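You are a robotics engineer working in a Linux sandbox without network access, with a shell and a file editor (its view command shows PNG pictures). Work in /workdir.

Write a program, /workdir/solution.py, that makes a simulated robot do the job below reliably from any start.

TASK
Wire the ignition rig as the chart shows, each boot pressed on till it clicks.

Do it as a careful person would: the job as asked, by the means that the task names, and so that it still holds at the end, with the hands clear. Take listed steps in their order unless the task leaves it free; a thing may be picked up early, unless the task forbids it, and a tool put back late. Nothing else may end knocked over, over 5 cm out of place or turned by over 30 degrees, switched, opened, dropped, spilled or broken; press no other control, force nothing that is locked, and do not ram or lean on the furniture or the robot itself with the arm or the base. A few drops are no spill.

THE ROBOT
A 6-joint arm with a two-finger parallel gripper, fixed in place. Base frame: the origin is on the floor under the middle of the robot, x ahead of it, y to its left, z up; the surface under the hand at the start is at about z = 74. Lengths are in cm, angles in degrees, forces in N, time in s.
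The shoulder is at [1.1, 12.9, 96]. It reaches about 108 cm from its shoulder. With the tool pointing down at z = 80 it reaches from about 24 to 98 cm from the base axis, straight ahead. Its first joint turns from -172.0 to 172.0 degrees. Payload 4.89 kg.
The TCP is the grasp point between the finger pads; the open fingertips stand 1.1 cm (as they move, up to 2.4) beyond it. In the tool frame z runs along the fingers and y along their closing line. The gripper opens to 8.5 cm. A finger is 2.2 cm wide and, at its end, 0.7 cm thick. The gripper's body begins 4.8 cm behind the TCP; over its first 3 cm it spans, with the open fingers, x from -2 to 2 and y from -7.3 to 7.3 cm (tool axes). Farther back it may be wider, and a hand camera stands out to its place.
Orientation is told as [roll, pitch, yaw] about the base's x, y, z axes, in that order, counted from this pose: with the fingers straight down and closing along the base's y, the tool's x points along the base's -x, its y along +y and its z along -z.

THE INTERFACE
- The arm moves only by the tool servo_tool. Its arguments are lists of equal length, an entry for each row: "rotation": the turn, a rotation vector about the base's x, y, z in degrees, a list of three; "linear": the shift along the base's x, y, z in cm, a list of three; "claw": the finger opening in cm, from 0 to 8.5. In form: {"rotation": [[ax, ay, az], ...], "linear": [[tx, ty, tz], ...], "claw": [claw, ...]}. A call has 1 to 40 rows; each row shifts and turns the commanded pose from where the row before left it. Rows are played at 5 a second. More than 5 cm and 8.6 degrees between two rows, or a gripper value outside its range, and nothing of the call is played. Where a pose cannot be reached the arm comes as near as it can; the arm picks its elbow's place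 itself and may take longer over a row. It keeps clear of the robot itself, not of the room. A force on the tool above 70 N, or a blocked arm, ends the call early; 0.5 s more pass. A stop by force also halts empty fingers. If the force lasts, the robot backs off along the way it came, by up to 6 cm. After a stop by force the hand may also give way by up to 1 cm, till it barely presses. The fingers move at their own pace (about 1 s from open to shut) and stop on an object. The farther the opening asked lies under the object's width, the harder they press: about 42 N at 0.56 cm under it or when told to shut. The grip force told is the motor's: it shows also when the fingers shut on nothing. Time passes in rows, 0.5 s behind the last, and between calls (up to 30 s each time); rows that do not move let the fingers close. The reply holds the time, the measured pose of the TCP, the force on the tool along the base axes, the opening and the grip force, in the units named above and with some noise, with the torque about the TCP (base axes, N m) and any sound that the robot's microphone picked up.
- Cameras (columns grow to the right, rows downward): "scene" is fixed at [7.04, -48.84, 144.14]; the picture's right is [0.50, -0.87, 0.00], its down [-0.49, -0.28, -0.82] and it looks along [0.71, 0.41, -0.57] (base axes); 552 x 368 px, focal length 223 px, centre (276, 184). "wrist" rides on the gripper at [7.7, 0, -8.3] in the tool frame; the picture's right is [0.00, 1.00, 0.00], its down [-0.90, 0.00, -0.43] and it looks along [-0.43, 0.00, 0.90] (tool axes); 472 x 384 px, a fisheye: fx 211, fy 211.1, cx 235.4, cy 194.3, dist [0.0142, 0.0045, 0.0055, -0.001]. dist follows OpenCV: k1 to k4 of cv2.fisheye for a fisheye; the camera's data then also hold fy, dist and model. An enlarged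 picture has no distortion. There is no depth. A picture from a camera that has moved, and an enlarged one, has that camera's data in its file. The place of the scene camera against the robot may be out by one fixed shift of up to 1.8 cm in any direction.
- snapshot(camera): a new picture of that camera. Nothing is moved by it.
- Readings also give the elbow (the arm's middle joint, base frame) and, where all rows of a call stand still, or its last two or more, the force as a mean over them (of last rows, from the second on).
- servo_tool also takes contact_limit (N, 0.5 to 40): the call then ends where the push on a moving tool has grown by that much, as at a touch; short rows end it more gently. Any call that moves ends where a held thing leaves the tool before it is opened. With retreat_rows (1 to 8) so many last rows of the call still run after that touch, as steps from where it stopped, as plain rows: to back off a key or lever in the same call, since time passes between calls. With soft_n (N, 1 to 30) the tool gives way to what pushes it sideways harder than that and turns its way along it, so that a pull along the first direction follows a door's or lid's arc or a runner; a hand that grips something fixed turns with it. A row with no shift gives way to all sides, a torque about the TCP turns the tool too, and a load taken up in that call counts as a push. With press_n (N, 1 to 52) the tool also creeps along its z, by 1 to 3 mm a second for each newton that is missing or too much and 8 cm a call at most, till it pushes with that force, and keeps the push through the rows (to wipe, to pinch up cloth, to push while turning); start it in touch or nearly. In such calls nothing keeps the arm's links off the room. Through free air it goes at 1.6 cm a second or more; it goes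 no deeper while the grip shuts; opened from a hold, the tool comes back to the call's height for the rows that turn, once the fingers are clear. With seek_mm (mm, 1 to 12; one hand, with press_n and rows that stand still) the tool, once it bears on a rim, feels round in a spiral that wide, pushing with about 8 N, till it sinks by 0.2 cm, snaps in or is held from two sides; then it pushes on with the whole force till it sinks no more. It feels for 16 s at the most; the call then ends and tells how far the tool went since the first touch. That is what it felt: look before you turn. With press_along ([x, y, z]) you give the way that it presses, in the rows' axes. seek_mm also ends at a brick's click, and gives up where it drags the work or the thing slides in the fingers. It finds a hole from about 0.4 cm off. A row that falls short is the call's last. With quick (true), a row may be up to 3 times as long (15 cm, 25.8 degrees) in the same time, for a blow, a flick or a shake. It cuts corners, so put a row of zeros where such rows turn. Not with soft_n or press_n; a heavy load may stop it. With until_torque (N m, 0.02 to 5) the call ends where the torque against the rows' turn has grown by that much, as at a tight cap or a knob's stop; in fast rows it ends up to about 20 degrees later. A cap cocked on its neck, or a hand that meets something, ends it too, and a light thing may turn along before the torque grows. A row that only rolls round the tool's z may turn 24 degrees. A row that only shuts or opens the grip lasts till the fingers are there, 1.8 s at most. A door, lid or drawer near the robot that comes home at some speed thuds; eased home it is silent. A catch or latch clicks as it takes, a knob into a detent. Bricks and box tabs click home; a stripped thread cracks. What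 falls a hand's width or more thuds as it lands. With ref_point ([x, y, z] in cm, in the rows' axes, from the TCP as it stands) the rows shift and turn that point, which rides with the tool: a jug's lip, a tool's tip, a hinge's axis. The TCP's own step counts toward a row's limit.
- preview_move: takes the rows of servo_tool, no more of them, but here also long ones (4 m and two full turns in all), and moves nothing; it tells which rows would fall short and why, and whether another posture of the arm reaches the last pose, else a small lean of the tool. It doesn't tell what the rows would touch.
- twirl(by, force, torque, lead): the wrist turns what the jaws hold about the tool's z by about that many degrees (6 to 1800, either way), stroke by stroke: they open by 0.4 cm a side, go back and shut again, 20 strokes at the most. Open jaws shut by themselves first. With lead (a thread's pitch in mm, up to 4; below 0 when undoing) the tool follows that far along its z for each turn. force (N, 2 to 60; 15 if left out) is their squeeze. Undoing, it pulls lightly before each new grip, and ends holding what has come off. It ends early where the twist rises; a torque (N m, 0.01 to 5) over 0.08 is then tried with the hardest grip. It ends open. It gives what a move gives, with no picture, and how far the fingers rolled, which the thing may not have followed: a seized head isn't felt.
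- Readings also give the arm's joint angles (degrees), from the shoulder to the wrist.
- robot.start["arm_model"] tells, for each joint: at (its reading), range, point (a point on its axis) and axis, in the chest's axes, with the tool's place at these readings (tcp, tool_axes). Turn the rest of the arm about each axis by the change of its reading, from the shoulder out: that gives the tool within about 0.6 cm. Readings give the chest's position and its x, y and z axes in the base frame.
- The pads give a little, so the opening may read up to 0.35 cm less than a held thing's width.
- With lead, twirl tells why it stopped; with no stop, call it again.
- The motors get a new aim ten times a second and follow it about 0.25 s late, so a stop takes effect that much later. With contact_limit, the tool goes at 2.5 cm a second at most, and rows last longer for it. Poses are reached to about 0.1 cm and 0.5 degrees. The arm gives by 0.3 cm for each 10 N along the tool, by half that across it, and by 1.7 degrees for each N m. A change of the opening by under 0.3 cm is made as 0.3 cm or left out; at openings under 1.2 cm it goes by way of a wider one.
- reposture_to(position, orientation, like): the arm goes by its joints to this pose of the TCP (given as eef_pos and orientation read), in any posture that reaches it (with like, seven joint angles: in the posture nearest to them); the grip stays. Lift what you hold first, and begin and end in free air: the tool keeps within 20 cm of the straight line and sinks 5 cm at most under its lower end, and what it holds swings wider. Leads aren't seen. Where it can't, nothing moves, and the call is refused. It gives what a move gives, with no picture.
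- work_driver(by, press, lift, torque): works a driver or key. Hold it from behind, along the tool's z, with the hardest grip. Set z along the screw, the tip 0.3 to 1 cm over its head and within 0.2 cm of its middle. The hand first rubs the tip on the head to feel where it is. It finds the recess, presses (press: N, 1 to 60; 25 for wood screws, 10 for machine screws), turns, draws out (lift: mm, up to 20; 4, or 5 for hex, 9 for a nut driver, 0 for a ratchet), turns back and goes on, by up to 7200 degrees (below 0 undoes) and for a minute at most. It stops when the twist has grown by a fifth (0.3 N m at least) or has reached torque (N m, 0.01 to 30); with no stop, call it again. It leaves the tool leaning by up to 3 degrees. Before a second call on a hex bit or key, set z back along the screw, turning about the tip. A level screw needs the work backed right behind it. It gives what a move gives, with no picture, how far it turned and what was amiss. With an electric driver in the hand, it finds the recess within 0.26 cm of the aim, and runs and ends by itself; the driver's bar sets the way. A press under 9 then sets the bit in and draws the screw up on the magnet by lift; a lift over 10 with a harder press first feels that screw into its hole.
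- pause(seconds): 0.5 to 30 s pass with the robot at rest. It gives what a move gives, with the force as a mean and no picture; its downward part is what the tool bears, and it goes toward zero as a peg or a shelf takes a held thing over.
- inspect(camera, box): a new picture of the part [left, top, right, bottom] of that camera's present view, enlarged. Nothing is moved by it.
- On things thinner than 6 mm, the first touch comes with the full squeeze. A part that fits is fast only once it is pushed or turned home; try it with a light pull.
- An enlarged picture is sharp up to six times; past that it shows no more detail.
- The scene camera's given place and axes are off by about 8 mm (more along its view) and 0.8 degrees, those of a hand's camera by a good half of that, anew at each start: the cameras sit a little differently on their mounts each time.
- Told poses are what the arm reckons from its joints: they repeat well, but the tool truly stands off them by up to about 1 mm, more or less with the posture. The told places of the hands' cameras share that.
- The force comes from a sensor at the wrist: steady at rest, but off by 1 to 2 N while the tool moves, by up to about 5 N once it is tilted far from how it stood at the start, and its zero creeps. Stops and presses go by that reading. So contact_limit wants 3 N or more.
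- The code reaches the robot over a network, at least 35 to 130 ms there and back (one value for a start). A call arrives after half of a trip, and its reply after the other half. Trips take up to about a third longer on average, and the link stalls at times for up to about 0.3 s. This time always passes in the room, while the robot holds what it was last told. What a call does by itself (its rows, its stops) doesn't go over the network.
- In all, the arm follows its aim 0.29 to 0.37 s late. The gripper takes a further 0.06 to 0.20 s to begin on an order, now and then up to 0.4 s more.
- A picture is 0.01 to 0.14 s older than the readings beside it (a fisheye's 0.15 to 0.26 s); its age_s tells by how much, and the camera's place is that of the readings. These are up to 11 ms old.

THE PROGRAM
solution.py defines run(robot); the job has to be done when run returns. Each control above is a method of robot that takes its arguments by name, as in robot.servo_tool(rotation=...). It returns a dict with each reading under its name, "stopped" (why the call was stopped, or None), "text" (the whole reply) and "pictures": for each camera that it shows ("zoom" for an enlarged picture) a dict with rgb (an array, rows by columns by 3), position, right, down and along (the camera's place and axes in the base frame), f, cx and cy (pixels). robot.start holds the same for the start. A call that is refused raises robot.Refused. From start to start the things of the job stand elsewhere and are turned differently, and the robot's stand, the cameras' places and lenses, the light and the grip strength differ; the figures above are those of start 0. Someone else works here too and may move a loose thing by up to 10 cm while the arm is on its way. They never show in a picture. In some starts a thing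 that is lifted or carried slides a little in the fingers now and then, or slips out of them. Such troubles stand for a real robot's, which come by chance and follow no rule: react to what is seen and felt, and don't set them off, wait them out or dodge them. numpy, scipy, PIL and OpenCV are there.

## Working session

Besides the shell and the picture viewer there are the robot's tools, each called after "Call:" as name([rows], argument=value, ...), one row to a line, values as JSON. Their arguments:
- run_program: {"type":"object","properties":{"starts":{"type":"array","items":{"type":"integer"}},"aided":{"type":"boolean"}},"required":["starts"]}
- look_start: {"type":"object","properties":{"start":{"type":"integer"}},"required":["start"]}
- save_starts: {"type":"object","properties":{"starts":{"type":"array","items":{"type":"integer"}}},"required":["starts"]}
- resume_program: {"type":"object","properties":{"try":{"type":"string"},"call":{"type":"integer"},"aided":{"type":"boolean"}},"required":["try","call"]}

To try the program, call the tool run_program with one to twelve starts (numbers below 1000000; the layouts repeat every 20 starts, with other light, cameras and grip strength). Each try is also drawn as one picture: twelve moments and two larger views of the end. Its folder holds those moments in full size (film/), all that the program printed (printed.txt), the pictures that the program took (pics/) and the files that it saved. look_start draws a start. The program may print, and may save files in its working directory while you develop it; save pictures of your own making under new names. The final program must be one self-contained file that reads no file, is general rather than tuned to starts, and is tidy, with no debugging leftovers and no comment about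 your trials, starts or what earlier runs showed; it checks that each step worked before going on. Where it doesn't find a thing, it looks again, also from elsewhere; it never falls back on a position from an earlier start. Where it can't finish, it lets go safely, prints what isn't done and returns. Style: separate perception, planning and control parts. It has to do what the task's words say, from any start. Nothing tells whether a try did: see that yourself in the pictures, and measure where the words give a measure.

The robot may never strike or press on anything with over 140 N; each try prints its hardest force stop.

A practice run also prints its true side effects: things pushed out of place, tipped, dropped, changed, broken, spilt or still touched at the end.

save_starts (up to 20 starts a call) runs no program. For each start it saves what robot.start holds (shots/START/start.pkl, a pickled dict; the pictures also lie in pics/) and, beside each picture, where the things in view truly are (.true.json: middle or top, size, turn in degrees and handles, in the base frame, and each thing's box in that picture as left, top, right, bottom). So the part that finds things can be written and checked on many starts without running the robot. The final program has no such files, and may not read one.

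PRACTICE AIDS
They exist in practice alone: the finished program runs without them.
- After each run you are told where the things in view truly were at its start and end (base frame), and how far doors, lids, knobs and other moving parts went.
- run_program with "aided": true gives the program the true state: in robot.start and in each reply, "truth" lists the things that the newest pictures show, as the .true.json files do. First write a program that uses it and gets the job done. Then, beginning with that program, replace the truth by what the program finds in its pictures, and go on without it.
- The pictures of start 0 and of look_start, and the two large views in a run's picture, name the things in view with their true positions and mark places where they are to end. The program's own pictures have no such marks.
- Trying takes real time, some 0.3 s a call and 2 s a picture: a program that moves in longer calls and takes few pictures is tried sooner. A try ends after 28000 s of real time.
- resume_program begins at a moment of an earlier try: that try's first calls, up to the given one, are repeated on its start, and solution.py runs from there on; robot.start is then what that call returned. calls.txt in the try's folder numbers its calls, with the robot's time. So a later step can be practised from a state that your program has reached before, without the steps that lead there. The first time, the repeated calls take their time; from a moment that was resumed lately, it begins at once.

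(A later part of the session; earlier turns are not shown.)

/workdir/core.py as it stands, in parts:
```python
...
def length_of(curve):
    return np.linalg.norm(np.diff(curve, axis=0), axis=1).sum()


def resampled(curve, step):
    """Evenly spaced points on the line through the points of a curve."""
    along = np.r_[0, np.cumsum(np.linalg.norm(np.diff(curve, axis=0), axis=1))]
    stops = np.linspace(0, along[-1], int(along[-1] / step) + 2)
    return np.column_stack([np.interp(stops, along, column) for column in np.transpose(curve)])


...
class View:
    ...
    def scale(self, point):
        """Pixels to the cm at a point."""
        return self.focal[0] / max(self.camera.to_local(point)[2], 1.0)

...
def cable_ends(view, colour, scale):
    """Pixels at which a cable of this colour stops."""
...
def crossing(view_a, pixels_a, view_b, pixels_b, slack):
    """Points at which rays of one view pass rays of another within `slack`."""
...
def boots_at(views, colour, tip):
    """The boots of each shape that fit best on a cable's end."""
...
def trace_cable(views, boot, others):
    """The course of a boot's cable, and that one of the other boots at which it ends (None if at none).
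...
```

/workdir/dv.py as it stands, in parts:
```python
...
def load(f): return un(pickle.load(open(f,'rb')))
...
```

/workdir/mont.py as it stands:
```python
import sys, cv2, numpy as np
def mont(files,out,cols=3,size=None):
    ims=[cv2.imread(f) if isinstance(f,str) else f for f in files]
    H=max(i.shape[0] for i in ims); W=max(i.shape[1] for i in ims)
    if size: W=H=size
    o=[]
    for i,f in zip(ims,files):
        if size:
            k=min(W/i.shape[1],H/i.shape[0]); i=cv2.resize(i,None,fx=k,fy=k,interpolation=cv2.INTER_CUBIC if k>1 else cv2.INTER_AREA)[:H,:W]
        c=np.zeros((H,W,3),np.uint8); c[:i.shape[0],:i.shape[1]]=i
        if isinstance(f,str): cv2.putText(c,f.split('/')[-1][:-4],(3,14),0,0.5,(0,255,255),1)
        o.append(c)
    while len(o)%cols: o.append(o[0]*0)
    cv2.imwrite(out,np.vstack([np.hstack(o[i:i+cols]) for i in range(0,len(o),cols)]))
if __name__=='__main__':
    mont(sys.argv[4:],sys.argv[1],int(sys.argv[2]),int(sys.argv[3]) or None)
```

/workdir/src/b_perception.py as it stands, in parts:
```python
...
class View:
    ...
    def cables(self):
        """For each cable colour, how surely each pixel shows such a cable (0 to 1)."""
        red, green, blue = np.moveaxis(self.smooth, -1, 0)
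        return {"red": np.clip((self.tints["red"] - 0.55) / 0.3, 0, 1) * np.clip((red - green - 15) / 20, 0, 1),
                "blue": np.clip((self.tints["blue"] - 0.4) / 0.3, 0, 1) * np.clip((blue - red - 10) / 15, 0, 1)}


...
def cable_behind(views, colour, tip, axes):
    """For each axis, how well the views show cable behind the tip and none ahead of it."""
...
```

View /workdir/v/a.png

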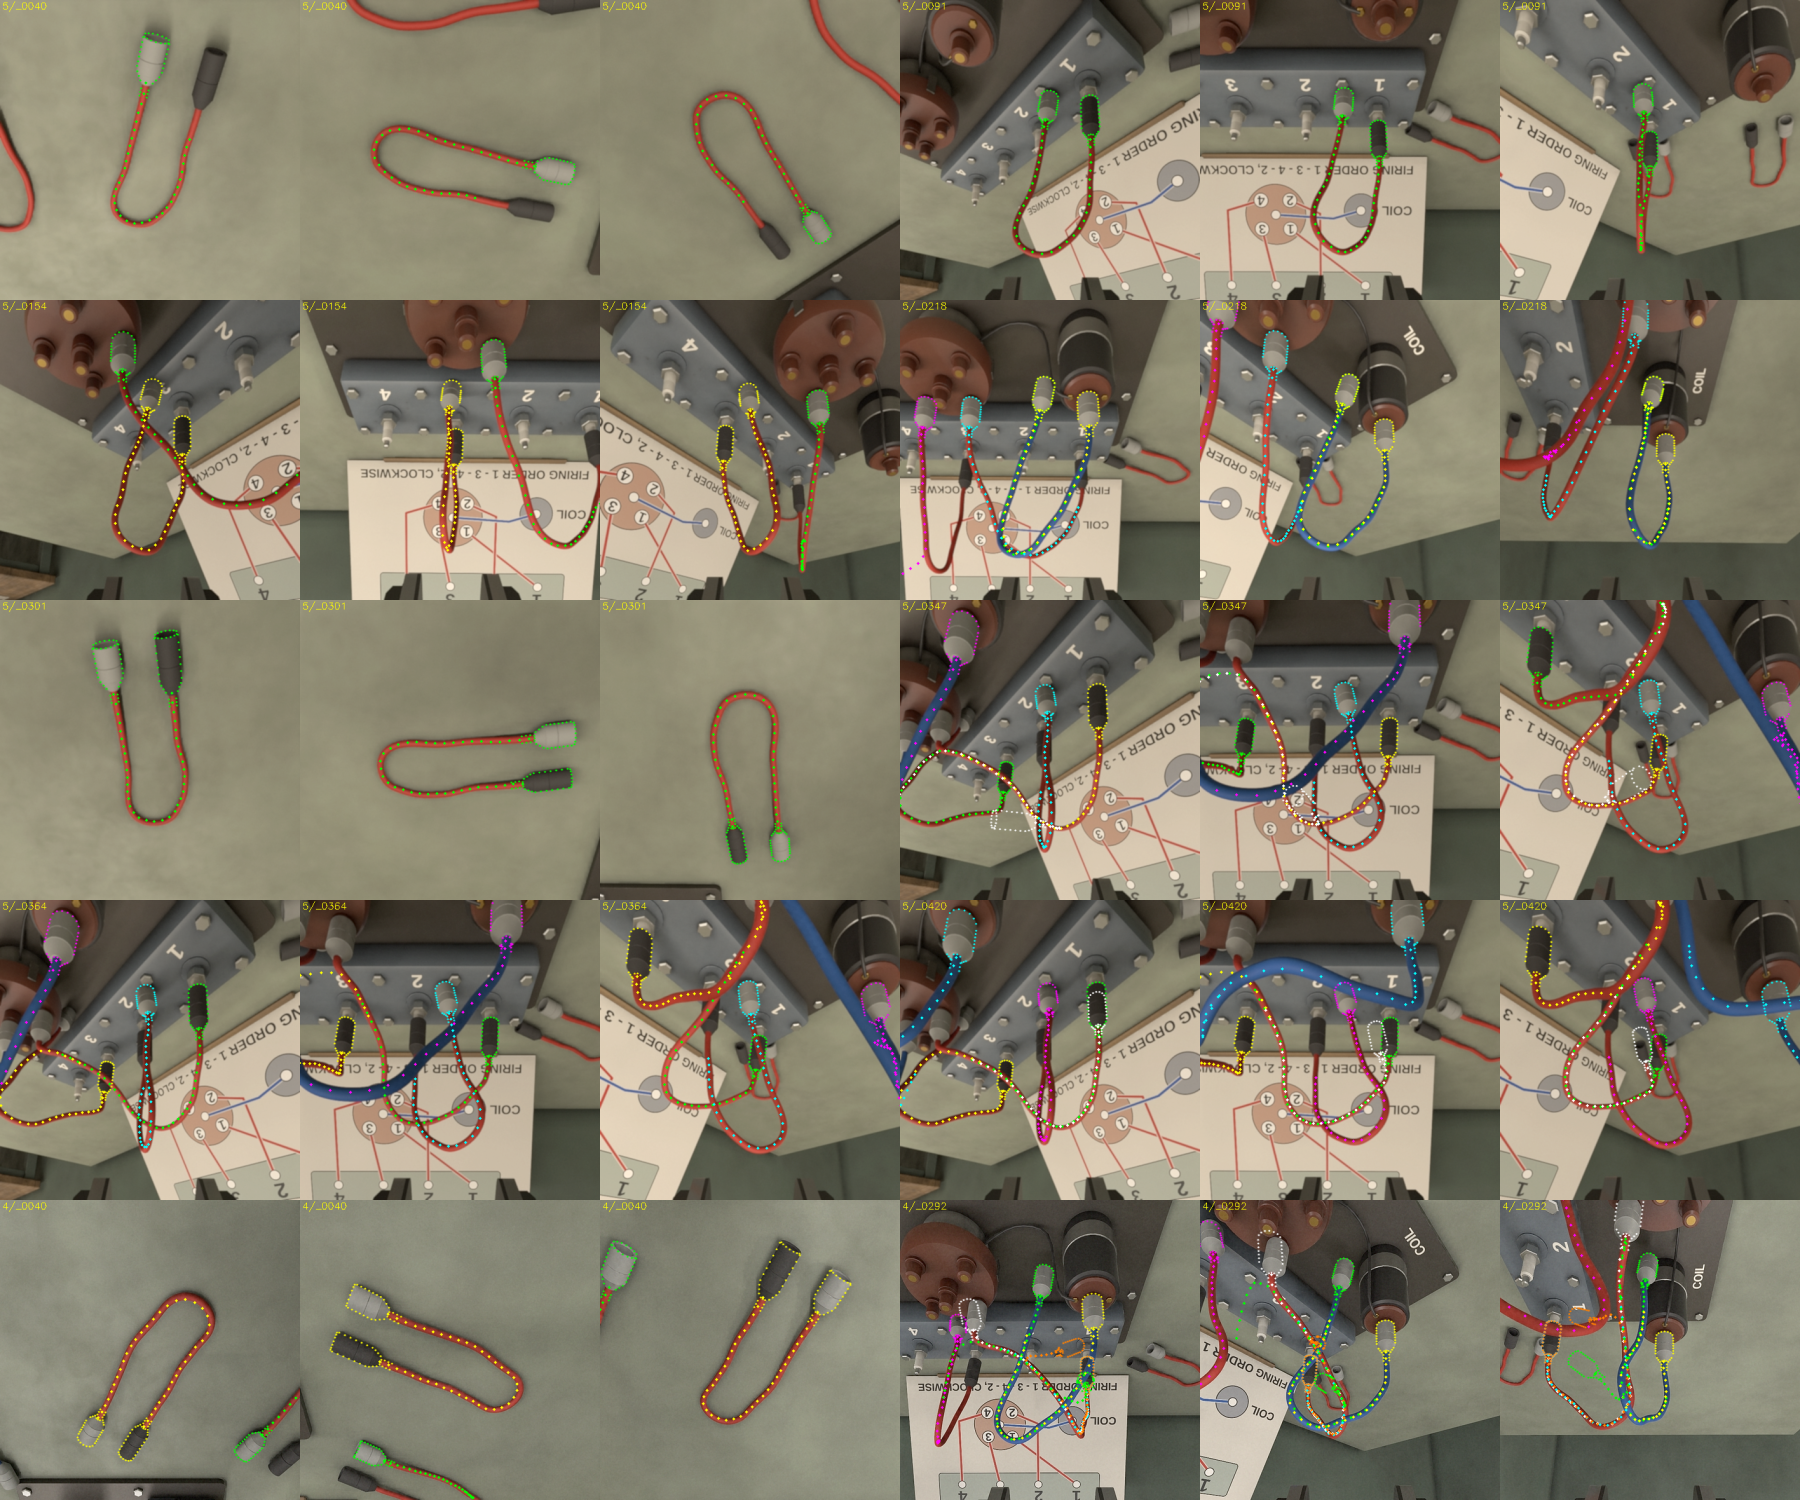

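```bash
cd /workdir && cat > t26.py <<'E'
from dv import *
import core
vs,c,r,rig,bs=load('runs/020_start5/find_boots_0040.pkl')
ends=[(v,cable_ends(v,'red',v.scale(c))) for v in vs]; print([e for _,e in ends])
tips=np.concatenate([crossing(*a,*b,0.3) for a,b in combinations(ends,2)]); print(tips)
for t in tips: print([(b.shape.name,round(b.support,2),b.middle,b.axis) for b in boots_at(vs,'red',t)])
print([ (t['name'],t['centre']) for t in pickle.load(open('runs/020_start5/truth_0040.pkl','rb'))])
core.CABLE_LENGTH=30
for f in ['runs/020_start5/find_boots_0091.pkl','runs/020_start5/find_boots_0218.pkl','runs/020_start5/find_boots_0301.pkl','runs/020_start4/find_boots_0040.pkl','runs/020_start4/find_boots_0209.pkl','runs/020_start4/find_boots_0099.pkl']:
    vs,c,r,rig,bs=load(f)
    for b in bs:
        cv,p=trace_cable(vs,b,bs)
        if p: print(f[-20:],b.colour,length_of(cv).round(1),length_of(resampled(cv,1.5)).round(1))
E
python3 t26.py
```

```text
[array([[228.28, 134.73],
       [311.62, 172.15],
       [ 10.56, 211.27],
       [177.25, 337.14],
       [ 49.68, 347.34],
       [ 41.17, 357.55],
       [ 34.37, 362.65]]), array([[ 74.94,   3.74],
       [286.85,   5.43],
       [278.38,   7.13],
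       [264.81,  10.52],
       [258.03,  12.21],
       [369.92,  12.21],
       [359.75,  13.91],
       [246.17,  15.61],
       [349.58,  15.61],
       [119.02,  17.3 ],
       [130.89,  22.39],
       [227.52,  22.39],
       [322.45,  22.39],
       [310.59,  24.08],
       [295.33,  25.78],
       [146.14,  27.47],
       [207.17,  27.47],
       [281.77,  27.47],
       [ 96.98,  29.17],
       [158.01,  29.17],
       [185.14,  29.17],
       [193.61,  29.17],
       [271.6 ,  29.17],
       [168.18,  30.86],
       [264.81,  30.86],
       [251.25,  35.95],
       [242.78,  39.34],
       [130.89,  44.43],
       [224.13,  44.43],
       [137.67,  46.12],
       [149.53,  47.82],
       [212.26,  47.82],
       [161.4 ,  49.51],
       [186.83,  49.51],
       [198.7 ,  49.51],
       [146.14, 195.31],
       [158.01, 195.31],
       [137.67, 197.  ],
       [127.5 , 202.09],
       [117.32, 213.96],
       [112.24, 222.43],
       [108.85, 234.3 ],
       [108.85, 246.17],
       [112.24, 258.03],
       [369.92, 261.42],
       [117.32, 266.51],
       [327.54, 324.15]]), array([[326.95,   2.03],
       [347.15,   5.39],
       [350.52,  17.18],
       [330.32,  20.54],
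       [353.89,  27.28],
       [333.69,  32.33],
       [357.26,  35.7 ],
       [369.04,  55.9 ],
       [345.47,  57.58],
       [374.09,  62.63],
       [357.26,  72.73],
       [382.51,  72.73],
       [392.61,  82.84],
       [365.67,  84.52],
       [401.03,  89.57],
       [374.09,  92.94],
       [416.18,  99.67],
       [382.51, 101.36],
       [389.24, 104.72],
       [429.65, 108.09],
       [436.38, 113.14],
       [406.08, 116.51],
       [414.5 , 121.56],
       [451.53, 124.92],
       [426.28, 129.98],
       [458.27, 129.98],
       [438.07, 138.39],
       [190.58, 141.76],
       [202.37, 141.76],
       [177.12, 145.13],
       [215.84, 145.13],
       [170.38, 146.81],
       [163.65, 151.86],
       [227.62, 151.86],
       [155.23, 156.91],
       [236.04, 160.28],
       [466.69, 160.28],
       [151.86, 163.65],
       [146.81, 172.06],
       [143.44, 183.85],
       [143.44, 195.63],
       [326.95, 337.05],
       [256.24, 357.26]])]
[[ 59.93 -59.21  26.78]
 [ 60.01 -55.24  37.01]
 [ 60.19 -40.39  75.06]
 [ 64.27 -42.23  75.  ]
 [ 48.51 -45.33  73.16]
 [ 48.95 -44.46  74.72]
 [ 57.08 -52.68  74.24]
 [ 57.22 -53.07  74.04]
 [ 48.72 -54.92  72.44]
 [ 49.29 -53.73  74.08]
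 [ 48.45 -54.69  73.76]
 [ 49.01 -53.55  75.29]
 [ 48.25 -54.51  74.54]
 [ 48.81 -53.41  76.01]
 [ 60.22 -40.43  75.07]
 [ 66.37 -50.53  56.19]
 [ 66.52 -50.42  56.7 ]
 [ 64.27 -42.24  75.03]
 [ 48.43 -45.1   73.42]
 [ 57.11 -52.76  74.25]
 [ 49.27 -53.68  74.12]
 [ 49.53 -53.18  74.8 ]
 [ 49.67 -52.84  75.25]
 [ 49.92 -52.04  76.27]
 [ 49.06 -53.84  75.01]
 [ 49.7  -52.22  77.05]
 [ 49.79 -51.67  77.7 ]
 [ 48.68 -53.45  75.9 ]
 [ 48.83 -53.12  76.31]
 [ 48.94 -52.84  76.67]
 [ 49.03 -52.59  76.98]
 [ 49.62 -51.76  78.11]
 [ 49.69 -51.35  78.58]
 [ 49.72 -51.03  78.94]
 [ 51.63 -44.44  59.05]
 [ 51.21 -44.56  61.46]
 [ 48.71 -45.36  72.03]
 [ 48.29 -45.48  74.35]
 [ 48.11 -45.53  75.3 ]
 [ 51.42 -45.03  60.64]
 [ 51.02 -45.12  62.91]
 [ 48.82 -45.74  71.85]
 [ 48.62 -45.78  72.9 ]
 [ 48.22 -45.87  75.13]
 [ 48.05 -45.91  76.04]
 [ 51.12 -45.91  63.04]
 [ 49.09 -46.32  71.28]
 [ 48.69 -46.39  73.27]
 [ 48.5  -46.41  74.25]
 [ 48.12 -46.46  76.32]
 [ 47.96 -46.49  77.17]
 [ 51.34 -46.31  61.78]
 [ 50.98 -46.32  64.16]
 [ 49.02 -46.65  72.03]
 [ 48.63 -46.7   73.95]
 [ 48.45 -46.71  74.89]
 [ 48.07 -46.75  76.89]
 [ 47.92 -46.76  77.71]
 [ 51.1  -47.02  63.83]
 [ 50.76 -46.99  66.03]
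 [ 49.37 -47.18  71.04]
 [ 48.9  -47.2   73.3 ]
 [ 48.53 -47.22  75.09]
 [ 48.36 -47.22  75.98]
 [ 48.   -47.23  77.86]
 [ 48.9  -42.59  72.84]
 [ 49.41 -53.07  71.64]
 [ 48.81 -52.81  73.78]
 [ 48.78 -52.64  74.58]
 [ 49.01 -52.32  73.73]
 [ 49.67 -52.47  71.87]
 [ 48.97 -52.18  74.47]
 [ 48.92 -52.05  75.13]
 [ 50.77 -48.04  66.82]
 [ 49.43 -48.07  71.9 ]
 [ 49.18 -48.04  73.17]
 [ 48.76 -48.    75.19]
 [ 48.41 -47.98  76.81]
 [ 48.25 -47.97  77.61]
 [ 48.66 -44.03  75.42]
 [ 48.54 -44.6   76.41]
 [ 49.57 -44.91  71.82]
 [ 49.19 -45.03  73.65]
 [ 48.4  -45.28  77.61]
 [ 50.   -52.01  70.5 ]
 [ 49.95 -51.84  71.44]
 [ 49.19 -51.62  73.98]
 [ 50.82 -49.15  67.13]
 [ 50.41 -49.    69.59]
 [ 49.48 -49.    72.5 ]
 [ 49.2  -48.91  74.05]
 [ 48.97 -48.86  75.18]
 [ 48.58 -48.79  76.99]
 [ 48.25 -48.73  78.45]
 [ 48.11 -48.7   79.17]
 [ 50.08 -45.43  69.99]
 [ 49.78 -45.5   71.35]
 [ 49.39 -45.59  73.2 ]
 [ 49.03 -45.67  74.9 ]
 [ 49.23 -53.71  74.33]
 [ 48.68 -53.44  76.18]
 [ 48.66 -53.26  76.88]
 [ 50.18 -51.44  70.23]
 [ 49.13 -50.96  74.98]
 [ 49.01 -50.87  75.73]
 [ 50.39 -50.09  69.9 ]
 [ 49.4  -49.95  73.32]
 [ 49.18 -49.83  74.62]
 [ 48.93 -49.72  76.01]
 [ 50.56 -49.75  68.9 ]
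 [ 49.3  -49.53  73.86]
 [ 49.04 -49.42  75.3 ]
 [ 48.82 -49.36  76.36]
 [ 49.93 -45.95  71.16]
 [ 49.64 -46.01  72.44]
 [ 49.27 -46.07  74.19]
 [ 48.92 -46.13  75.81]
 [ 49.29 -50.64  74.14]
 [ 49.17 -50.55  74.92]
 [ 48.97 -50.41  76.12]
 [ 49.84 -46.29  71.92]
 [ 49.56 -46.34  73.16]
 [ 49.2  -46.38  74.84]
 [ 48.86 -46.43  76.41]
 [ 50.51 -46.9   69.84]
 [ 50.26 -46.92  70.87]
 [ 49.69 -46.95  73.45]
 [ 49.42 -46.97  74.58]
 [ 49.08 -46.99  76.14]
 [ 48.76 -47.01  77.59]
 [ 50.4  -47.33  70.93]
 [ 50.15 -47.34  71.91]
 [ 49.61 -47.34  74.35]
 [ 49.35 -47.35  75.43]
 [ 49.02 -47.35  76.92]
 [ 48.71 -47.35  78.3 ]
 [ 49.9  -52.39  73.76]
 [ 48.96 -51.84  77.73]
 [ 48.86 -51.74  78.36]
 [ 50.41 -48.23  71.67]
 [ 50.13 -48.18  73.05]
 [ 49.91 -48.17  73.93]
 [ 49.4  -48.12  76.12]
 [ 49.16 -48.11  77.1 ]
 [ 48.15 -48.17  80.13]
 [ 48.85 -48.08  78.45]
 [ 48.01 -48.15  80.79]
 [ 49.07 -51.66  77.28]
 [ 48.96 -51.56  77.92]
 [ 48.79 -51.4   78.93]
 [ 49.99 -51.45  74.39]
 [ 49.13 -51.22  77.09]
 [ 48.95 -51.07  78.14]
 [ 48.73 -50.92  79.27]
 [ 48.55 -50.82  80.1 ]
 [ 50.24 -48.75  73.01]
 [ 49.98 -48.68  74.3 ]
 [ 49.76 -48.66  75.12]
 [ 49.28 -48.59  77.18]
 [ 49.05 -48.56  78.09]
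 [ 48.08 -48.57  80.93]
 [ 47.94 -48.55  81.56]
 [ 50.21 -51.07  73.35]
 [ 49.89 -50.84  75.16]
 [ 49.12 -50.73  77.32]
 [ 48.89 -50.59  78.5 ]
 [ 48.69 -50.49  79.37]
 [ 48.36 -50.35  80.77]
 [ 48.08 -50.24  81.91]
 [ 47.95 -50.18  82.48]
 [ 50.32 -49.95  72.8 ]
 [ 50.08 -49.82  74.22]
 [ 49.84 -49.72  75.41]
 [ 48.62 -49.59  79.15]
 [ 48.32 -49.5   80.41]
 [ 48.18 -49.45  81.04]
 [ 47.88 -49.35  82.4 ]
 [ 47.76 -49.31  82.97]
 [ 50.29 -49.37  73.1 ]
 [ 50.03 -49.29  74.36]
 [ 49.78 -49.21  75.56]
 [ 49.58 -49.17  76.32]
 [ 48.29 -49.09  80.33]
 [ 47.98 -49.    81.75]
 [ 47.85 -48.97  82.34]
 [ 59.13 -52.68  69.67]
 [ 58.33 -52.53  71.13]
 [ 57.49 -52.34  72.84]
 [ 56.81 -52.13  74.39]
 [ 56.36 -51.95  75.59]
 [ 59.8  -52.21  67.96]
 [ 58.94 -52.08  69.57]
 [ 57.3  -51.7   73.09]
 [ 56.82 -51.53  74.36]
 [ 57.94 -52.84  72.29]
 [ 57.13 -52.64  73.89]
 [ 56.49 -52.43  75.36]
 [ 58.21 -53.36  72.51]
 [ 57.5  -53.21  73.76]
 [ 56.75 -52.99  75.25]
 [ 56.14 -52.78  76.6 ]
 [ 55.74 -52.59  77.66]
 [ 57.8  -53.73  74.36]
 [ 57.13 -53.57  75.51]
 [ 55.86 -53.13  78.09]
 [ 55.49 -52.94  79.04]
 [ 58.4  -54.06  74.2 ]
 [ 58.82 -54.14  73.58]
 [ 55.37 -53.11  79.82]
 [ 58.68 -54.27  74.67]
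 [ 59.11 -54.31  74.19]
 [ 59.67 -54.41  74.26]
 [ 59.89 -54.37  74.2 ]
 [ 60.42 -54.26  74.35]
 [ 60.25 -40.32  74.9 ]
 [ 60.94 -54.01  74.43]
 [ 64.22 -42.22  75.02]]
[('short', 0.31, array([ 59.76, -57.79,  26.08]), array([-0.29,  0.95, -0.06])), ('long', 0.33, array([ 59.67, -57.5 ,  25.67]), array([-0.22,  0.83, -0.51]))]
[('short', 0.17, array([ 60.31, -53.68,  38.78]), array([0.21, 0.6 , 0.77])), ('long', 0.27, array([ 60.79, -52.96,  39.33]), array([0.34, 0.69, 0.63]))]
[('short', 0.75, array([ 60.65, -38.8 ,  74.77]), array([ 0.23,  0.97, -0.02])), ('long', 0.46, array([ 60.64, -38.34,  75.15]), array([0.16, 0.96, 0.23]))]
[('short', 0.47, array([ 64.48, -40.68,  75.49]), array([0.07, 0.92, 0.39])), ('long', 0.92, array([ 64.83, -40.21,  74.62]), array([ 0.21,  0.98, -0.02]))]
[('short', 0.14, array([ 48.27, -45.49,  72.04]), array([-0.23, -0.1 , -0.97])), ('long', 0.18, array([ 48.25, -45.45,  71.31]), array([-0.2 , -0.04, -0.98]))]
[('short', 0.26, array([ 49.15, -42.79,  75.08]), array([0.19, 0.86, 0.48])), ('long', 0.19, array([ 49.18, -42.25,  75.3 ]), array([0.18, 0.87, 0.47]))]
[('short', 0.11, array([ 56.07, -53.72,  74.67]), array([-0.65, -0.61,  0.45])), ('long', 0.11, array([ 56.02, -54.35,  74.59]), array([-0.56, -0.78,  0.26]))]
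[('short', 0.14, array([ 55.91, -53.64,  73.73]), array([-0.83, -0.54, -0.14])), ('long', 0.14, array([ 55.57, -53.98,  73.54]), array([-0.8 , -0.57, -0.19]))]
[('short', 0.15, array([ 49.14, -55.28,  71.78]), array([ 0.33, -0.53, -0.78])), ('long', 0.19, array([ 48.88, -55.35,  71.01]), array([ 0.09, -0.4 , -0.91]))]
[('short', 0.13, array([ 49.78, -54.72,  73.45]), array([ 0.48, -0.71, -0.51])), ('long', 0.14, array([ 49.81, -55.02,  73.47]), array([ 0.34, -0.77, -0.54]))]
[('short', 0.18, array([ 47.66, -55.94,  73.38]), array([-0.44, -0.85, -0.29])), ('long', 0.22, array([ 47.17, -56.34,  73.33]), array([-0.52, -0.82, -0.25]))]
[('short', 0.28, array([ 48.08, -54.69,  76.03]), array([-0.38, -0.57,  0.73])), ('long', 0.19, array([ 48.08, -54.87,  76.92]), array([-0.27, -0.45,  0.85]))]
[('short', 0.19, array([ 46.96, -55.58,  74.98]), array([-0.68, -0.66,  0.32])), ('long', 0.22, array([ 46.71, -55.96,  75.06]), array([-0.66, -0.69,  0.3 ]))]
[('short', 0.14, array([ 48.22, -54.11,  77.34]), array([-0.23, -0.26,  0.94])), ('long', 0.18, array([ 48.09, -54.43,  77.24]), array([-0.26, -0.32,  0.91]))]
[('short', 0.75, array([ 60.65, -38.8 ,  74.77]), array([ 0.23,  0.97, -0.02])), ('long', 0.54, array([ 60.65, -38.35,  75.62]), array([0.16, 0.9 , 0.4 ]))]
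[('short', 0.24, array([ 66.86, -50.79,  54.  ]), array([ 0.13, -0.11, -0.99])), ('long', 0.19, array([ 66.94, -50.96,  53.2 ]), array([ 0.08, -0.18, -0.98]))]
[('short', 0.25, array([ 67.16, -50.5 ,  56.09]), array([ 0.49, -0.14, -0.86])), ('long', 0.26, array([ 67.29, -50.72,  55.43]), array([ 0.42, -0.23, -0.88]))]
[('short', 0.47, array([ 64.48, -40.68,  75.48]), array([0.07, 0.92, 0.39])), ('long', 0.92, array([ 64.83, -40.21,  74.62]), array([ 0.21,  0.98, -0.02]))]
[('short', 0.14, array([ 47.98, -43.84,  71.76]), array([-0.23,  0.66, -0.72])), ('long', 0.07, array([ 47.28, -43.52,  71.  ]), array([-0.38,  0.55, -0.74]))]
[('short', 0.07, array([ 56.03, -53.66,  74.59]), array([-0.68, -0.63,  0.36])), ('long', 0.08, array([ 55.64, -54.12,  74.26]), array([-0.75, -0.65,  0.14]))]
[('short', 0.2, array([ 48.72, -55.09,  74.19]), array([-0.23, -0.97,  0.04])), ('long', 0.24, array([ 48.57, -55.58,  74.15]), array([-0.24, -0.97,  0.01]))]
[('short', 0.11, array([ 49.36, -54.32,  76.61]), array([-0.01, -0.7 ,  0.71])), ('long', 0.13, array([ 49.3 , -54.76,  76.69]), array([-0.02, -0.73,  0.68]))]
[('short', 0.14, array([ 49.48, -54.04,  76.8 ]), array([ 0.02, -0.64,  0.77])), ('long', 0.16, array([ 49.33, -54.31,  77.36]), array([-0.03, -0.61,  0.79]))]
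[('short', 0.14, array([ 50.78, -51.41,  78.1 ]), array([0.44, 0.09, 0.89])), ('long', 0.1, array([ 50.84, -51.1 ,  78.51]), array([0.34, 0.13, 0.93]))]
[('short', 0.11, array([ 48.93, -55.16,  75.87]), array([-0.06, -0.75,  0.66])), ('long', 0.11, array([ 48.83, -55.46,  76.34]), array([-0.08, -0.71,  0.69]))]
[('short', 0.22, array([ 49.98, -52.2 ,  78.48]), array([ 0.18, -0.02,  0.98])), ('long', 0.15, array([ 49.93, -52.55,  79.1 ]), array([0.22, 0.04, 0.97]))]
[('short', 0.17, array([ 50.15, -51.59,  78.12]), array([0.28, 0.25, 0.93])), ('long', 0.08, array([ 50.76, -50.93,  79.23]), array([0.34, 0.31, 0.89]))]
[('short', 0.25, array([ 48.36, -54.01,  76.84]), array([-0.24, -0.26,  0.93])), ('long', 0.16, array([ 47.71, -54.35,  77.24]), array([-0.38, -0.31,  0.87]))]
[('short', 0.27, array([ 48.68, -53.29,  77.63]), array([-0.15, -0.07,  0.99])), ('long', 0.23, array([ 48.42, -53.55,  77.84]), array([-0.18, -0.09,  0.98]))]
[('short', 0.24, array([ 48.73, -53.19,  77.77]), array([-0.16, -0.09,  0.98])), ('long', 0.19, array([ 48.49, -53.14,  78.44]), array([-0.19, -0.09,  0.98]))]
[('short', 0.26, array([ 48.85, -52.81,  78.32]), array([-0.2 , -0.13,  0.97])), ('long', 0.19, array([ 48.69, -52.75,  78.92]), array([-0.26, -0.17,  0.95]))]
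[('short', 0.11, array([ 50.  , -51.98,  79.47]), array([ 0.32, -0.17,  0.93])), ('long', 0.1, array([ 50.26, -51.55,  79.71]), array([0.36, 0.15, 0.92]))]
[('short', 0.11, array([ 50.78, -52.18,  79.2 ]), array([ 0.78, -0.46,  0.43])), ('long', 0.07, array([ 51.12, -52.38,  79.47]), array([ 0.79, -0.45,  0.41]))]
[('short', 0.1, array([ 50.79, -51.7 ,  78.77]), array([ 0.7 , -0.6 , -0.37])), ('long', 0.1, array([ 51.02, -52.25,  78.58]), array([ 0.66, -0.67, -0.34]))]
[]
[]
[('short', 0.12, array([ 48.27, -44.19,  70.31]), array([-0.18,  0.55, -0.82])), ('long', 0.17, array([ 48.3 , -43.97,  69.96]), array([-0.14,  0.53, -0.83]))]
[('short', 0.13, array([ 47.04, -44.31,  74.08]), array([-0.71,  0.7 , -0.06])), ('long', 0.14, array([ 46.69, -43.99,  74.15]), array([-0.71,  0.7 , -0.02]))]
[('short', 0.27, array([ 47.57, -44.65,  76.13]), array([-0.48,  0.56,  0.67])), ('long', 0.22, array([ 47.45, -43.99,  75.97]), array([-0.47,  0.72,  0.52]))]
[]
[]
[('short', 0.17, array([ 48.28, -44.58,  70.52]), array([-0.22,  0.49, -0.84])), ('long', 0.16, array([ 48.32, -44.24,  70.09]), array([-0.16,  0.51, -0.85]))]
[('short', 0.14, array([ 48.6 , -45.87,  71.84]), array([-0.16, -0.08, -0.98])), ('long', 0.12, array([ 48.27, -45.42,  70.47]), array([-0.13,  0.19, -0.97]))]
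[('short', 0.23, array([ 47.19, -43.88,  76.98]), array([-0.3 ,  0.56,  0.77])), ('long', 0.09, array([ 46.35, -44.64,  76.47]), array([-0.73,  0.48,  0.49]))]
[('short', 0.13, array([ 46.99, -44.71,  77.61]), array([-0.52,  0.85,  0.1 ])), ('long', 0.09, array([ 46.77, -45.77,  77.86]), array([-0.54,  0.04,  0.84]))]
[]
[('short', 0.22, array([ 48.88, -46.29,  70.66]), array([-0.37,  0.31, -0.88])), ('long', 0.17, array([ 48.29, -46.16,  69.42]), array([-0.37,  0.18, -0.91]))]
[('short', 0.22, array([ 48.67, -46.78,  72.21]), array([-0.05, -0.56, -0.83])), ('long', 0.23, array([ 48.8 , -47.2 ,  71.96]), array([ 0.02, -0.54, -0.84]))]
[('short', 0.21, array([ 47.73, -47.73,  73.59]), array([-0.58, -0.76, -0.29])), ('long', 0.18, array([ 47.6 , -48.36,  73.66]), array([-0.48, -0.86, -0.18]))]
[('short', 0.18, array([ 46.93, -46.19,  78.15]), array([-0.7 ,  0.55,  0.47])), ('long', 0.17, array([ 46.82, -44.78,  77.93]), array([-0.56,  0.73,  0.4 ]))]
[('short', 0.15, array([ 47.05, -45.35,  77.42]), array([-0.64,  0.72,  0.28])), ('long', 0.18, array([ 46.66, -45.67,  78.32]), array([-0.66,  0.72,  0.22]))]
[]
[]
[('short', 0.22, array([ 48.6 , -47.02,  69.77]), array([-0.29, -0.36, -0.89])), ('long', 0.21, array([ 48.66, -46.76,  70.82]), array([-0.24, -0.05, -0.97]))]
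< truncated lines 367-424 >
...0.56, -0.  ,  0.83])), ('long', 0.15, array([ 47.62, -48.65,  77.75]), array([-0.44,  0.11,  0.89]))]
[('short', 0.13, array([ 48.14, -49.43,  77.93]), array([-0.57, -0.03,  0.82])), ('long', 0.06, array([ 47.31, -49.29,  79.55]), array([-0.52,  0.09,  0.85]))]
[('short', 0.18, array([ 50.28, -44.45,  70.7 ]), array([0.24, 0.97, 0.03])), ('long', 0.17, array([ 50.46, -43.85,  70.42]), array([ 0.26,  0.96, -0.07]))]
[('short', 0.14, array([ 50.12, -45.69,  71.75]), array([ 0.57,  0.27, -0.77])), ('long', 0.13, array([ 50.28, -45.74,  71.24]), array([ 0.54,  0.2 , -0.82]))]
[('short', 0.13, array([ 50.45, -45.83,  73.28]), array([ 0.77,  0.16, -0.62])), ('long', 0.12, array([ 50.79, -45.65,  72.65]), array([ 0.84,  0.2 , -0.51]))]
[('short', 0.16, array([ 49.38, -46.97,  77.94]), array([ 0.06, -0.25,  0.97])), ('long', 0.13, array([ 49.25, -46.81,  78.31]), array([ 0.03, -0.26,  0.96]))]
[('short', 0.42, array([ 48.83, -52.01,  74.03]), array([-0.36, -0.93,  0.02])), ('long', 0.33, array([ 48.82, -52.29,  74.15]), array([-0.34, -0.93, -0.09]))]
[('short', 0.23, array([ 48.71, -50.62,  76.58]), array([-0.55, -0.5 ,  0.67])), ('long', 0.17, array([ 48.46, -50.63,  76.81]), array([-0.51, -0.18,  0.84]))]
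[('short', 0.16, array([ 48.49, -50.41,  77.37]), array([-0.6 ,  0.13,  0.79])), ('long', 0.12, array([ 47.78, -50.17,  79.09]), array([-0.43,  0.11,  0.9 ]))]
[('short', 0.19, array([ 50.32, -44.86,  72.63]), array([ 0.36,  0.93, -0.08])), ('long', 0.14, array([ 50.57, -44.54,  72.24]), array([ 0.4 ,  0.88, -0.27]))]
[('short', 0.13, array([ 50.06, -46.13,  72.8 ]), array([ 0.53,  0.24, -0.81])), ('long', 0.13, array([ 50.18, -45.76,  71.75]), array([ 0.38,  0.27, -0.89]))]
[('short', 0.19, array([ 49.52, -47.13,  75.91]), array([ 0.29, -0.54,  0.79])), ('long', 0.19, array([ 49.83, -47.76,  76.47]), array([ 0.3 , -0.5 ,  0.81]))]
[('short', 0.16, array([ 48.93, -46.55,  77.29]), array([ 0.04, -0.05,  1.  ])), ('long', 0.13, array([ 48.94, -46.61,  77.5 ]), array([ 0.17, -0.18,  0.97]))]
[('short', 0.2, array([ 51.79, -47.28,  67.94]), array([ 0.77, -0.27, -0.58])), ('long', 0.12, array([ 51.77, -47.54,  68.13]), array([ 0.7 , -0.33, -0.63]))]
[('short', 0.16, array([ 51.51, -47.37,  69.66]), array([ 0.79, -0.36, -0.49])), ('long', 0.08, array([ 51.56, -46.79,  69.07]), array([ 0.66,  0.01, -0.75]))]
[('short', 0.22, array([ 49.98, -45.96,  72.8 ]), array([ 0.32,  0.86, -0.39])), ('long', 0.24, array([ 50.05, -45.74,  72.31]), array([ 0.25,  0.8 , -0.55]))]
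[('short', 0.21, array([ 49.24, -45.39,  74.73]), array([-0.05,  0.95,  0.31])), ('long', 0.22, array([ 49.13, -44.92,  74.87]), array([-0.07,  0.95,  0.32]))]
[('short', 0.16, array([ 49.13, -47.07,  77.05]), array([ 0.23, -0.08,  0.97])), ('long', 0.14, array([ 49.18, -47.21,  77.68]), array([ 0.09, -0.1 ,  0.99]))]
[('short', 0.09, array([ 48.89, -45.43,  78.9 ]), array([0.12, 0.56, 0.82])), ('long', 0.09, array([ 48.82, -45.2 ,  79.76]), array([0.1 , 0.61, 0.79]))]
[('short', 0.15, array([ 51.52, -48.37,  69.59]), array([ 0.67, -0.74, -0.1 ])), ('long', 0.15, array([ 51.75, -48.4 ,  69.04]), array([ 0.68, -0.65, -0.34]))]
[('short', 0.08, array([ 51.27, -47.23,  71.2 ]), array([ 0.66,  0.08, -0.75])), ('long', 0.07, array([ 51.77, -47.17,  70.55]), array([ 0.75,  0.03, -0.67]))]
[('short', 0.24, array([ 49.61, -46.09,  74.51]), array([0.1 , 0.97, 0.22])), ('long', 0.19, array([ 49.47, -45.41,  74.6 ]), array([0.02, 0.99, 0.12]))]
[('short', 0.14, array([ 49.46, -47.35,  76.1 ]), array([0.06, 0.02, 1.  ])), ('long', 0.2, array([ 49.59, -47.1 ,  76.94]), array([0.21, 0.14, 0.97]))]
[('short', 0.11, array([ 49.12, -46.69,  77.83]), array([0.04, 0.36, 0.93])), ('long', 0.16, array([ 49.04, -46.89,  78.54]), array([0.01, 0.37, 0.93]))]
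[('short', 0.14, array([ 48.63, -46.99,  79.88]), array([0.01, 0.18, 0.98])), ('long', 0.1, array([ 48.69, -46.1 ,  80.12]), array([0.02, 0.41, 0.91]))]
[('short', 0.14, array([ 50.53, -53.38,  72.74]), array([ 0.37, -0.81, -0.45])), ('long', 0.12, array([ 50.47, -54.12,  72.93]), array([ 0.29, -0.89, -0.34]))]
[]
[]
[('short', 0.13, array([ 51.54, -49.35,  70.32]), array([ 0.55, -0.8 ,  0.24])), ('long', 0.14, array([ 51.73, -49.68,  70.35]), array([ 0.6 , -0.8 , -0.09]))]
[('short', 0.15, array([ 50.63, -48.29,  72.51]), array([ 0.61,  0.13, -0.78])), ('long', 0.16, array([ 50.85, -48.26,  72.06]), array([ 0.57,  0.09, -0.82]))]
[('short', 0.16, array([ 50.26, -46.99,  72.83]), array([ 0.25,  0.92, -0.32])), ('long', 0.09, array([ 50.64, -45.83,  73.76]), array([ 0.32,  0.95, -0.04]))]
[('short', 0.1, array([ 49.45, -48.02,  77.12]), array([0.02, 0.04, 1.  ])), ('long', 0.19, array([ 49.47, -48.46,  77.95]), array([ 0.06, -0.21,  0.98]))]
[('short', 0.19, array([ 49.44, -48.51,  78.46]), array([ 0.16, -0.25,  0.96])), ('long', 0.12, array([ 49.78, -48.21,  79.56]), array([0.31, 0.01, 0.95]))]
[('short', 0.13, array([ 47.89, -47.  ,  80.66]), array([-0.2 , -0.04,  0.98])), ('long', 0.18, array([ 47.76, -46.92,  81.54]), array([-0.21,  0.03,  0.98]))]
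[('short', 0.13, array([ 49.13, -48.17,  79.92]), array([ 0.14, -0.1 ,  0.98])), ('long', 0.13, array([ 49.04, -48.32,  80.23]), array([ 0.08, -0.13,  0.99]))]
[('short', 0.21, array([ 47.88, -47.23,  81.86]), array([-0.19,  0.06,  0.98])), ('long', 0.24, array([ 47.67, -47.15,  82.39]), array([-0.23,  0.07,  0.97]))]
[]
[]
[]
[('short', 0.09, array([ 51.4 , -51.22,  75.06]), array([0.91, 0.03, 0.4 ])), ('long', 0.09, array([ 51.88, -51.13,  75.2 ]), array([0.93, 0.06, 0.35]))]
[]
[]
[]
[]
[('short', 0.11, array([ 50.97, -48.22,  72.03]), array([ 0.54,  0.33, -0.78])), ('long', 0.16, array([ 51.14, -48.48,  72.23]), array([ 0.65,  0.22, -0.73]))]
[('short', 0.09, array([ 51.05, -47.79,  74.29]), array([0.76, 0.64, 0.11])), ('long', 0.16, array([ 51.15, -47.26,  74.89]), array([0.58, 0.66, 0.47]))]
[('short', 0.23, array([ 49.74, -48.09,  75.93]), array([0.02, 0.53, 0.84])), ('long', 0.19, array([ 49.71, -47.6 ,  76.6 ]), array([0.01, 0.57, 0.82]))]
[('short', 0.15, array([ 49.51, -48.96,  78.75]), array([ 0.17, -0.23,  0.96])), ('long', 0.1, array([ 49.5 , -49.11,  78.82]), array([ 0.19, -0.33,  0.92]))]
[('short', 0.16, array([ 49.28, -49.05,  79.66]), array([ 0.17, -0.22,  0.96])), ('long', 0.15, array([ 49.21, -48.98,  79.8 ]), array([ 0.09, -0.23,  0.97]))]
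[('short', 0.21, array([ 47.94, -48.98,  82.61]), array([-0.25,  0.04,  0.97])), ('long', 0.15, array([ 47.86, -48.85,  83.2 ]), array([-0.2 , -0.05,  0.98]))]
[('short', 0.21, array([ 47.85, -48.84,  83.57]), array([-0.2 , -0.04,  0.98])), ('long', 0.16, array([ 47.68, -48.48,  83.78]), array([-0.18, -0.15,  0.97]))]
[('short', 0.09, array([ 51.25, -50.63,  71.82]), array([ 0.6 ,  0.24, -0.77])), ('long', 0.16, array([ 51.19, -50.42,  72.05]), array([ 0.57,  0.35, -0.74]))]
[('short', 0.16, array([ 50.14, -52.44,  76.82]), array([ 0.13, -0.53,  0.84])), ('long', 0.18, array([ 50.15, -52.88,  77.12]), array([ 0.13, -0.56,  0.82]))]
[]
[]
[]
[]
[]
[]
[('short', 0.14, array([ 51.17, -49.6 ,  71.83]), array([ 0.68,  0.25, -0.69])), ('long', 0.09, array([ 51.56, -49.62,  71.54]), array([ 0.63,  0.14, -0.77]))]
[('short', 0.09, array([ 51.59, -50.24,  74.16]), array([ 0.99, -0.04,  0.13])), ('long', 0.11, array([ 52.1 , -50.29,  74.11]), array([ 0.99, -0.06,  0.11]))]
[('short', 0.23, array([ 49.91, -49.31,  76.55]), array([0.09, 0.27, 0.96])), ('long', 0.17, array([ 50.08, -49.16,  76.76]), array([0.13, 0.27, 0.95]))]
[]
[('short', 0.21, array([ 48.19, -51.1 ,  81.46]), array([-0.05, -0.57,  0.82])), ('long', 0.15, array([ 48.27, -50.87,  81.17]), array([-0.  , -0.64,  0.77]))]
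[('short', 0.16, array([ 48.05, -50.52,  81.74]), array([-0.09, -0.44,  0.89])), ('long', 0.23, array([ 48.15, -50.62,  81.69]), array([-0.07, -0.46,  0.89]))]
[]
[]
[('short', 0.14, array([ 50.64, -49.5 ,  72.41]), array([ 0.5 , -0.04, -0.87])), ('long', 0.09, array([ 51.58, -49.29,  71.09]), array([ 0.54,  0.09, -0.84]))]
[('short', 0.14, array([ 51.25, -50.45,  74.51]), array([ 0.73, -0.65,  0.21])), ('long', 0.13, array([ 51.55, -50.95,  74.66]), array([ 0.7 , -0.66,  0.28]))]
[('short', 0.23, array([ 49.95, -49.17,  76.53]), array([0.1 , 0.14, 0.99])), ('long', 0.17, array([ 49.8 , -49.14,  77.89]), array([0.06, 0.23, 0.97]))]
[('short', 0.3, array([ 49.6 , -49.08,  77.96]), array([0.03, 0.08, 1.  ])), ('long', 0.21, array([ 49.6 , -49.36,  77.96]), array([-0.  ,  0.15,  0.99]))]
[('short', 0.18, array([ 48.25, -50.62,  80.82]), array([-0.11, -0.46,  0.88])), ('long', 0.16, array([ 48.23, -50.79,  81.38]), array([-0.1 , -0.44,  0.89]))]
[('short', 0.27, array([ 47.3 , -48.93,  83.64]), array([-0.04, -0.51,  0.86])), ('long', 0.1, array([ 47.51, -48.97,  83.37]), array([-0.02, -0.48,  0.88]))]
[]
[('short', 0.16, array([ 58.36, -53.74,  69.58]), array([-0.26, -0.87, -0.42])), ('long', 0.19, array([ 58.05, -54.35,  69.71]), array([-0.31, -0.9 , -0.31]))]
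[('short', 0.19, array([ 58.89, -52.63,  69.25]), array([ 0.09, -0.21, -0.97])), ('long', 0.15, array([ 58.88, -52.47,  69.01]), array([ 0.14, -0.12, -0.98]))]
[('short', 0.13, array([ 57.7 , -52.98,  72.01]), array([ 0.15, -0.46, -0.88])), ('long', 0.21, array([ 57.83, -53.06,  71.49]), array([ 0.17, -0.39, -0.91]))]
[('short', 0.09, array([ 55.66, -52.71,  74.32]), array([-0.87, -0.47,  0.14])), ('long', 0.07, array([ 55.21, -53.01,  74.48]), array([-0.88, -0.44,  0.17]))]
[('short', 0.11, array([ 55.49, -52.2 ,  76.54]), array([-0.6 , -0.1 ,  0.79])), ('long', 0.04, array([ 54.79, -52.14,  77.09]), array([-0.55, -0.08,  0.83]))]
[('short', 0.15, array([ 58.35, -52.81,  67.64]), array([-0.91, -0.37, -0.22])), ('long', 0.12, array([ 58.18, -52.98,  66.99]), array([-0.87, -0.4 , -0.3 ]))]
[('short', 0.13, array([ 58.76, -51.86,  68.62]), array([ 0.01,  0.19, -0.98])), ('long', 0.16, array([ 58.97, -51.62,  68.36]), array([-0.04,  0.31, -0.95]))]
[('short', 0.21, array([ 57.07, -50.34,  71.95]), array([-0.1 ,  0.61, -0.79])), ('long', 0.17, array([ 57.07, -50.34,  71.1 ]), array([-0.08,  0.49, -0.87]))]
[('short', 0.11, array([ 55.44, -51.19,  74.56]), array([-0.93,  0.29,  0.24])), ('long', 0.11, array([ 55.  , -51.1 ,  74.85]), array([-0.92,  0.27,  0.29]))]
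[('short', 0.18, array([ 58.47, -52.98,  70.55]), array([ 0.09, -0.23, -0.97])), ('long', 0.15, array([ 58.  , -53.72,  70.23]), array([ 0.08, -0.41, -0.91]))]
[('short', 0.11, array([ 56.01, -53.29,  73.35]), array([-0.66, -0.65, -0.38])), ('long', 0.12, array([ 55.93, -54.04,  73.48]), array([-0.57, -0.76, -0.31]))]
[('short', 0.1, array([ 55.73, -52.7 ,  76.33]), array([-0.57, -0.14,  0.81])), ('long', 0.04, array([ 55.22, -52.95,  77.04]), array([-0.58, -0.15,  0.8 ]))]
[('short', 0.21, array([ 58.33, -53.28,  70.8 ]), array([ 0.13, -0.05, -0.99])), ('long', 0.27, array([ 58.3 , -53.24,  70.58]), array([ 0.14, -0.04, -0.99]))]
[('short', 0.15, array([ 56.47, -53.95,  73.17]), array([-0.66, -0.55, -0.51])), ('long', 0.11, array([ 55.72, -53.92,  73.15]), array([-0.8 , -0.46, -0.38]))]
[('short', 0.11, array([ 55.67, -54.16,  77.55]), array([-0.47, -0.52,  0.71])), ('long', 0.08, array([ 55.51, -54.96,  77.16]), array([-0.45, -0.77,  0.46]))]
[('short', 0.05, array([ 55.21, -53.11,  77.66]), array([-0.69, -0.18,  0.7 ])), ('long', 0.07, array([ 54.54, -53.27,  77.87]), array([-0.66, -0.15,  0.73]))]
[('short', 0.14, array([ 54.29, -52.33,  79.51]), array([-0.7 ,  0.17,  0.69])), ('long', 0.12, array([ 54.1 , -52.21,  79.49]), array([-0.69,  0.16,  0.71]))]
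[('short', 0.11, array([ 57.47, -55.12,  74.78]), array([-0.2 , -0.84,  0.5 ])), ('long', 0.12, array([ 57.13, -55.51,  74.72]), array([-0.27, -0.93,  0.25]))]
[('short', 0.19, array([ 56.29, -54.59,  78.14]), array([-0.13, -0.73,  0.67])), ('long', 0.18, array([ 56.15, -54.86,  78.49]), array([-0.16, -0.69,  0.7 ]))]
[('short', 0.15, array([ 55.16, -54.08,  78.79]), array([-0.44, -0.79,  0.43])), ('long', 0.13, array([ 55.07, -54.49,  78.74]), array([-0.41, -0.82,  0.4 ]))]
[('short', 0.09, array([ 54.11, -53.6 ,  80.02]), array([-0.8 , -0.43,  0.43])), ('long', 0.05, array([ 53.66, -53.56,  79.87]), array([-0.88, -0.37,  0.31]))]
[('short', 0.19, array([ 58.52, -55.63,  74.03]), array([-0.  , -1.  ,  0.02])), ('long', 0.14, array([ 58.34, -56.05,  73.93]), array([-0.02, -1.  , -0.03]))]
[('short', 0.19, array([ 56.97, -54.14,  73.37]), array([-0.95, -0.07, -0.32])), ('long', 0.2, array([ 56.54, -54.09,  73.11]), array([-0.93, -0.05, -0.36]))]
[('short', 0.14, array([ 55.08, -53.92,  78.55]), array([-0.14, -0.48, -0.86])), ('long', 0.11, array([ 55.3 , -54.18,  77.73]), array([-0.08, -0.48, -0.87]))]
[('short', 0.19, array([ 59.75, -55.14,  75.28]), array([ 0.64, -0.65,  0.41])), ('long', 0.13, array([ 60.14, -55.8 ,  75.04]), array([ 0.59, -0.74,  0.32]))]
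[('short', 0.12, array([ 58.78, -55.69,  73.66]), array([-0.28, -0.94, -0.21])), ('long', 0.14, array([ 58.36, -56.16,  73.81]), array([-0.39, -0.92, -0.07]))]
[('short', 0.11, array([ 58.74, -55.64,  74.23]), array([-0.57, -0.79,  0.23])), ('long', 0.13, array([ 58.55, -56.1 ,  74.07]), array([-0.51, -0.86,  0.01]))]
[('short', 0.1, array([ 59.28, -55.75,  74.15]), array([-0.4 , -0.91,  0.05])), ('long', 0.12, array([ 59.6 , -56.31,  73.96]), array([-0.28, -0.96,  0.02]))]
[('short', 0.14, array([ 60.18, -55.78,  74.06]), array([-0.17, -0.98,  0.05])), ('long', 0.1, array([ 60.34, -56.29,  74.17]), array([-0.1 , -0.99,  0.1 ]))]
[('short', 0.76, array([ 60.65, -38.8 ,  74.77]), array([ 0.23,  0.97, -0.02])), ('long', 0.65, array([ 60.7 , -38.32,  74.78]), array([ 0.21,  0.98, -0.03]))]
[('short', 0.14, array([ 62.7 , -53.99,  74.49]), array([ 0.99, -0.02,  0.15])), ('long', 0.16, array([ 63.  , -53.9 ,  74.85]), array([0.98, 0.02, 0.22]))]
[('short', 0.49, array([ 64.63, -40.64,  74.74]), array([0.15, 0.99, 0.05])), ('long', 0.92, array([ 64.83, -40.21,  74.62]), array([ 0.21,  0.98, -0.02]))]
[('blue coil lead', [42.2, 11.5, 74.4]), ('short tower boot', [37.3, 3.8, 74.9]), ('short tower boot', [41.5, 2.4, 74.9]), ('red plug lead', [63.0, 20.5, 74.4]), ('short tower boot', [58.0, 12.6, 74.9]), ('long plug boot', [62.3, 11.6, 74.8]), ('red plug lead', [79.6, 12.1, 74.4]), ('short tower boot', [73.2, 5.2, 74.9]), ('long plug boot', [77.3, 3.5, 74.8]), ('red plug lead', [46.8, -48.4, 74.4]), ('short tower boot', [43.5, -39.8, 74.9]), ('long plug boot', [47.9, -39.6, 74.8]), ('red plug lead', [60.8, -48.0, 74.4]), ('short tower boot', [60.7, -38.7, 74.9]), ('long plug boot', [64.9, -40.1, 74.8])]
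/find_boots_0091.pkl red 29.1 28.9
/find_boots_0091.pkl red 29.2 29.0
/find_boots_0218.pkl blue 30.7 30.5
/find_boots_0218.pkl blue 30.4 30.2
/find_boots_0301.pkl red 29.0 28.8
/find_boots_0301.pkl red 29.2 29.0
/find_boots_0040.pkl red 29.9 29.7
/find_boots_0040.pkl red 29.7 29.6
/find_boots_0209.pkl blue 30.8 30.6
/find_boots_0209.pkl blue 30.6 30.4
/find_boots_0099.pkl red 29.2 29.0
/find_boots_0099.pkl red 29.2 29.0
```

```bash
cd /workdir && cat > t27.py <<'E'
from dv import *
vs,c,r,rig,bs=load('runs/020_start5/find_boots_0040.pkl')
ims=[v.rgb[...,::-1].copy() for v in vs]+[np.repeat((255*v.cables['red']).astype(np.uint8)[...,None],3,2) for v in vs]
mont(ims,'v/a.png',3,400); print([v.scale(c) for v in vs], c, r)
b=boots_at(vs,'red',np.array([64.25,-42.23,75.]))[1]; print(b.support,b.tip,cable_behind(vs,'red',b.tip,b.axis[None]), [cable_behind([v],'red',b.tip,b.axis[None]) for v in vs])
E
python3 t27.py
```

```text
[np.float64(18.22443343176276), np.float64(18.163915335510115), np.float64(18.038106480292406)] [ 60.8  -47.4   74.17] 14.147027354082347
0.4025294979413351 [ 64.44 -42.27  74.35] [0.89] [array([0.47]), array([0.39]), array([0.48])]
```

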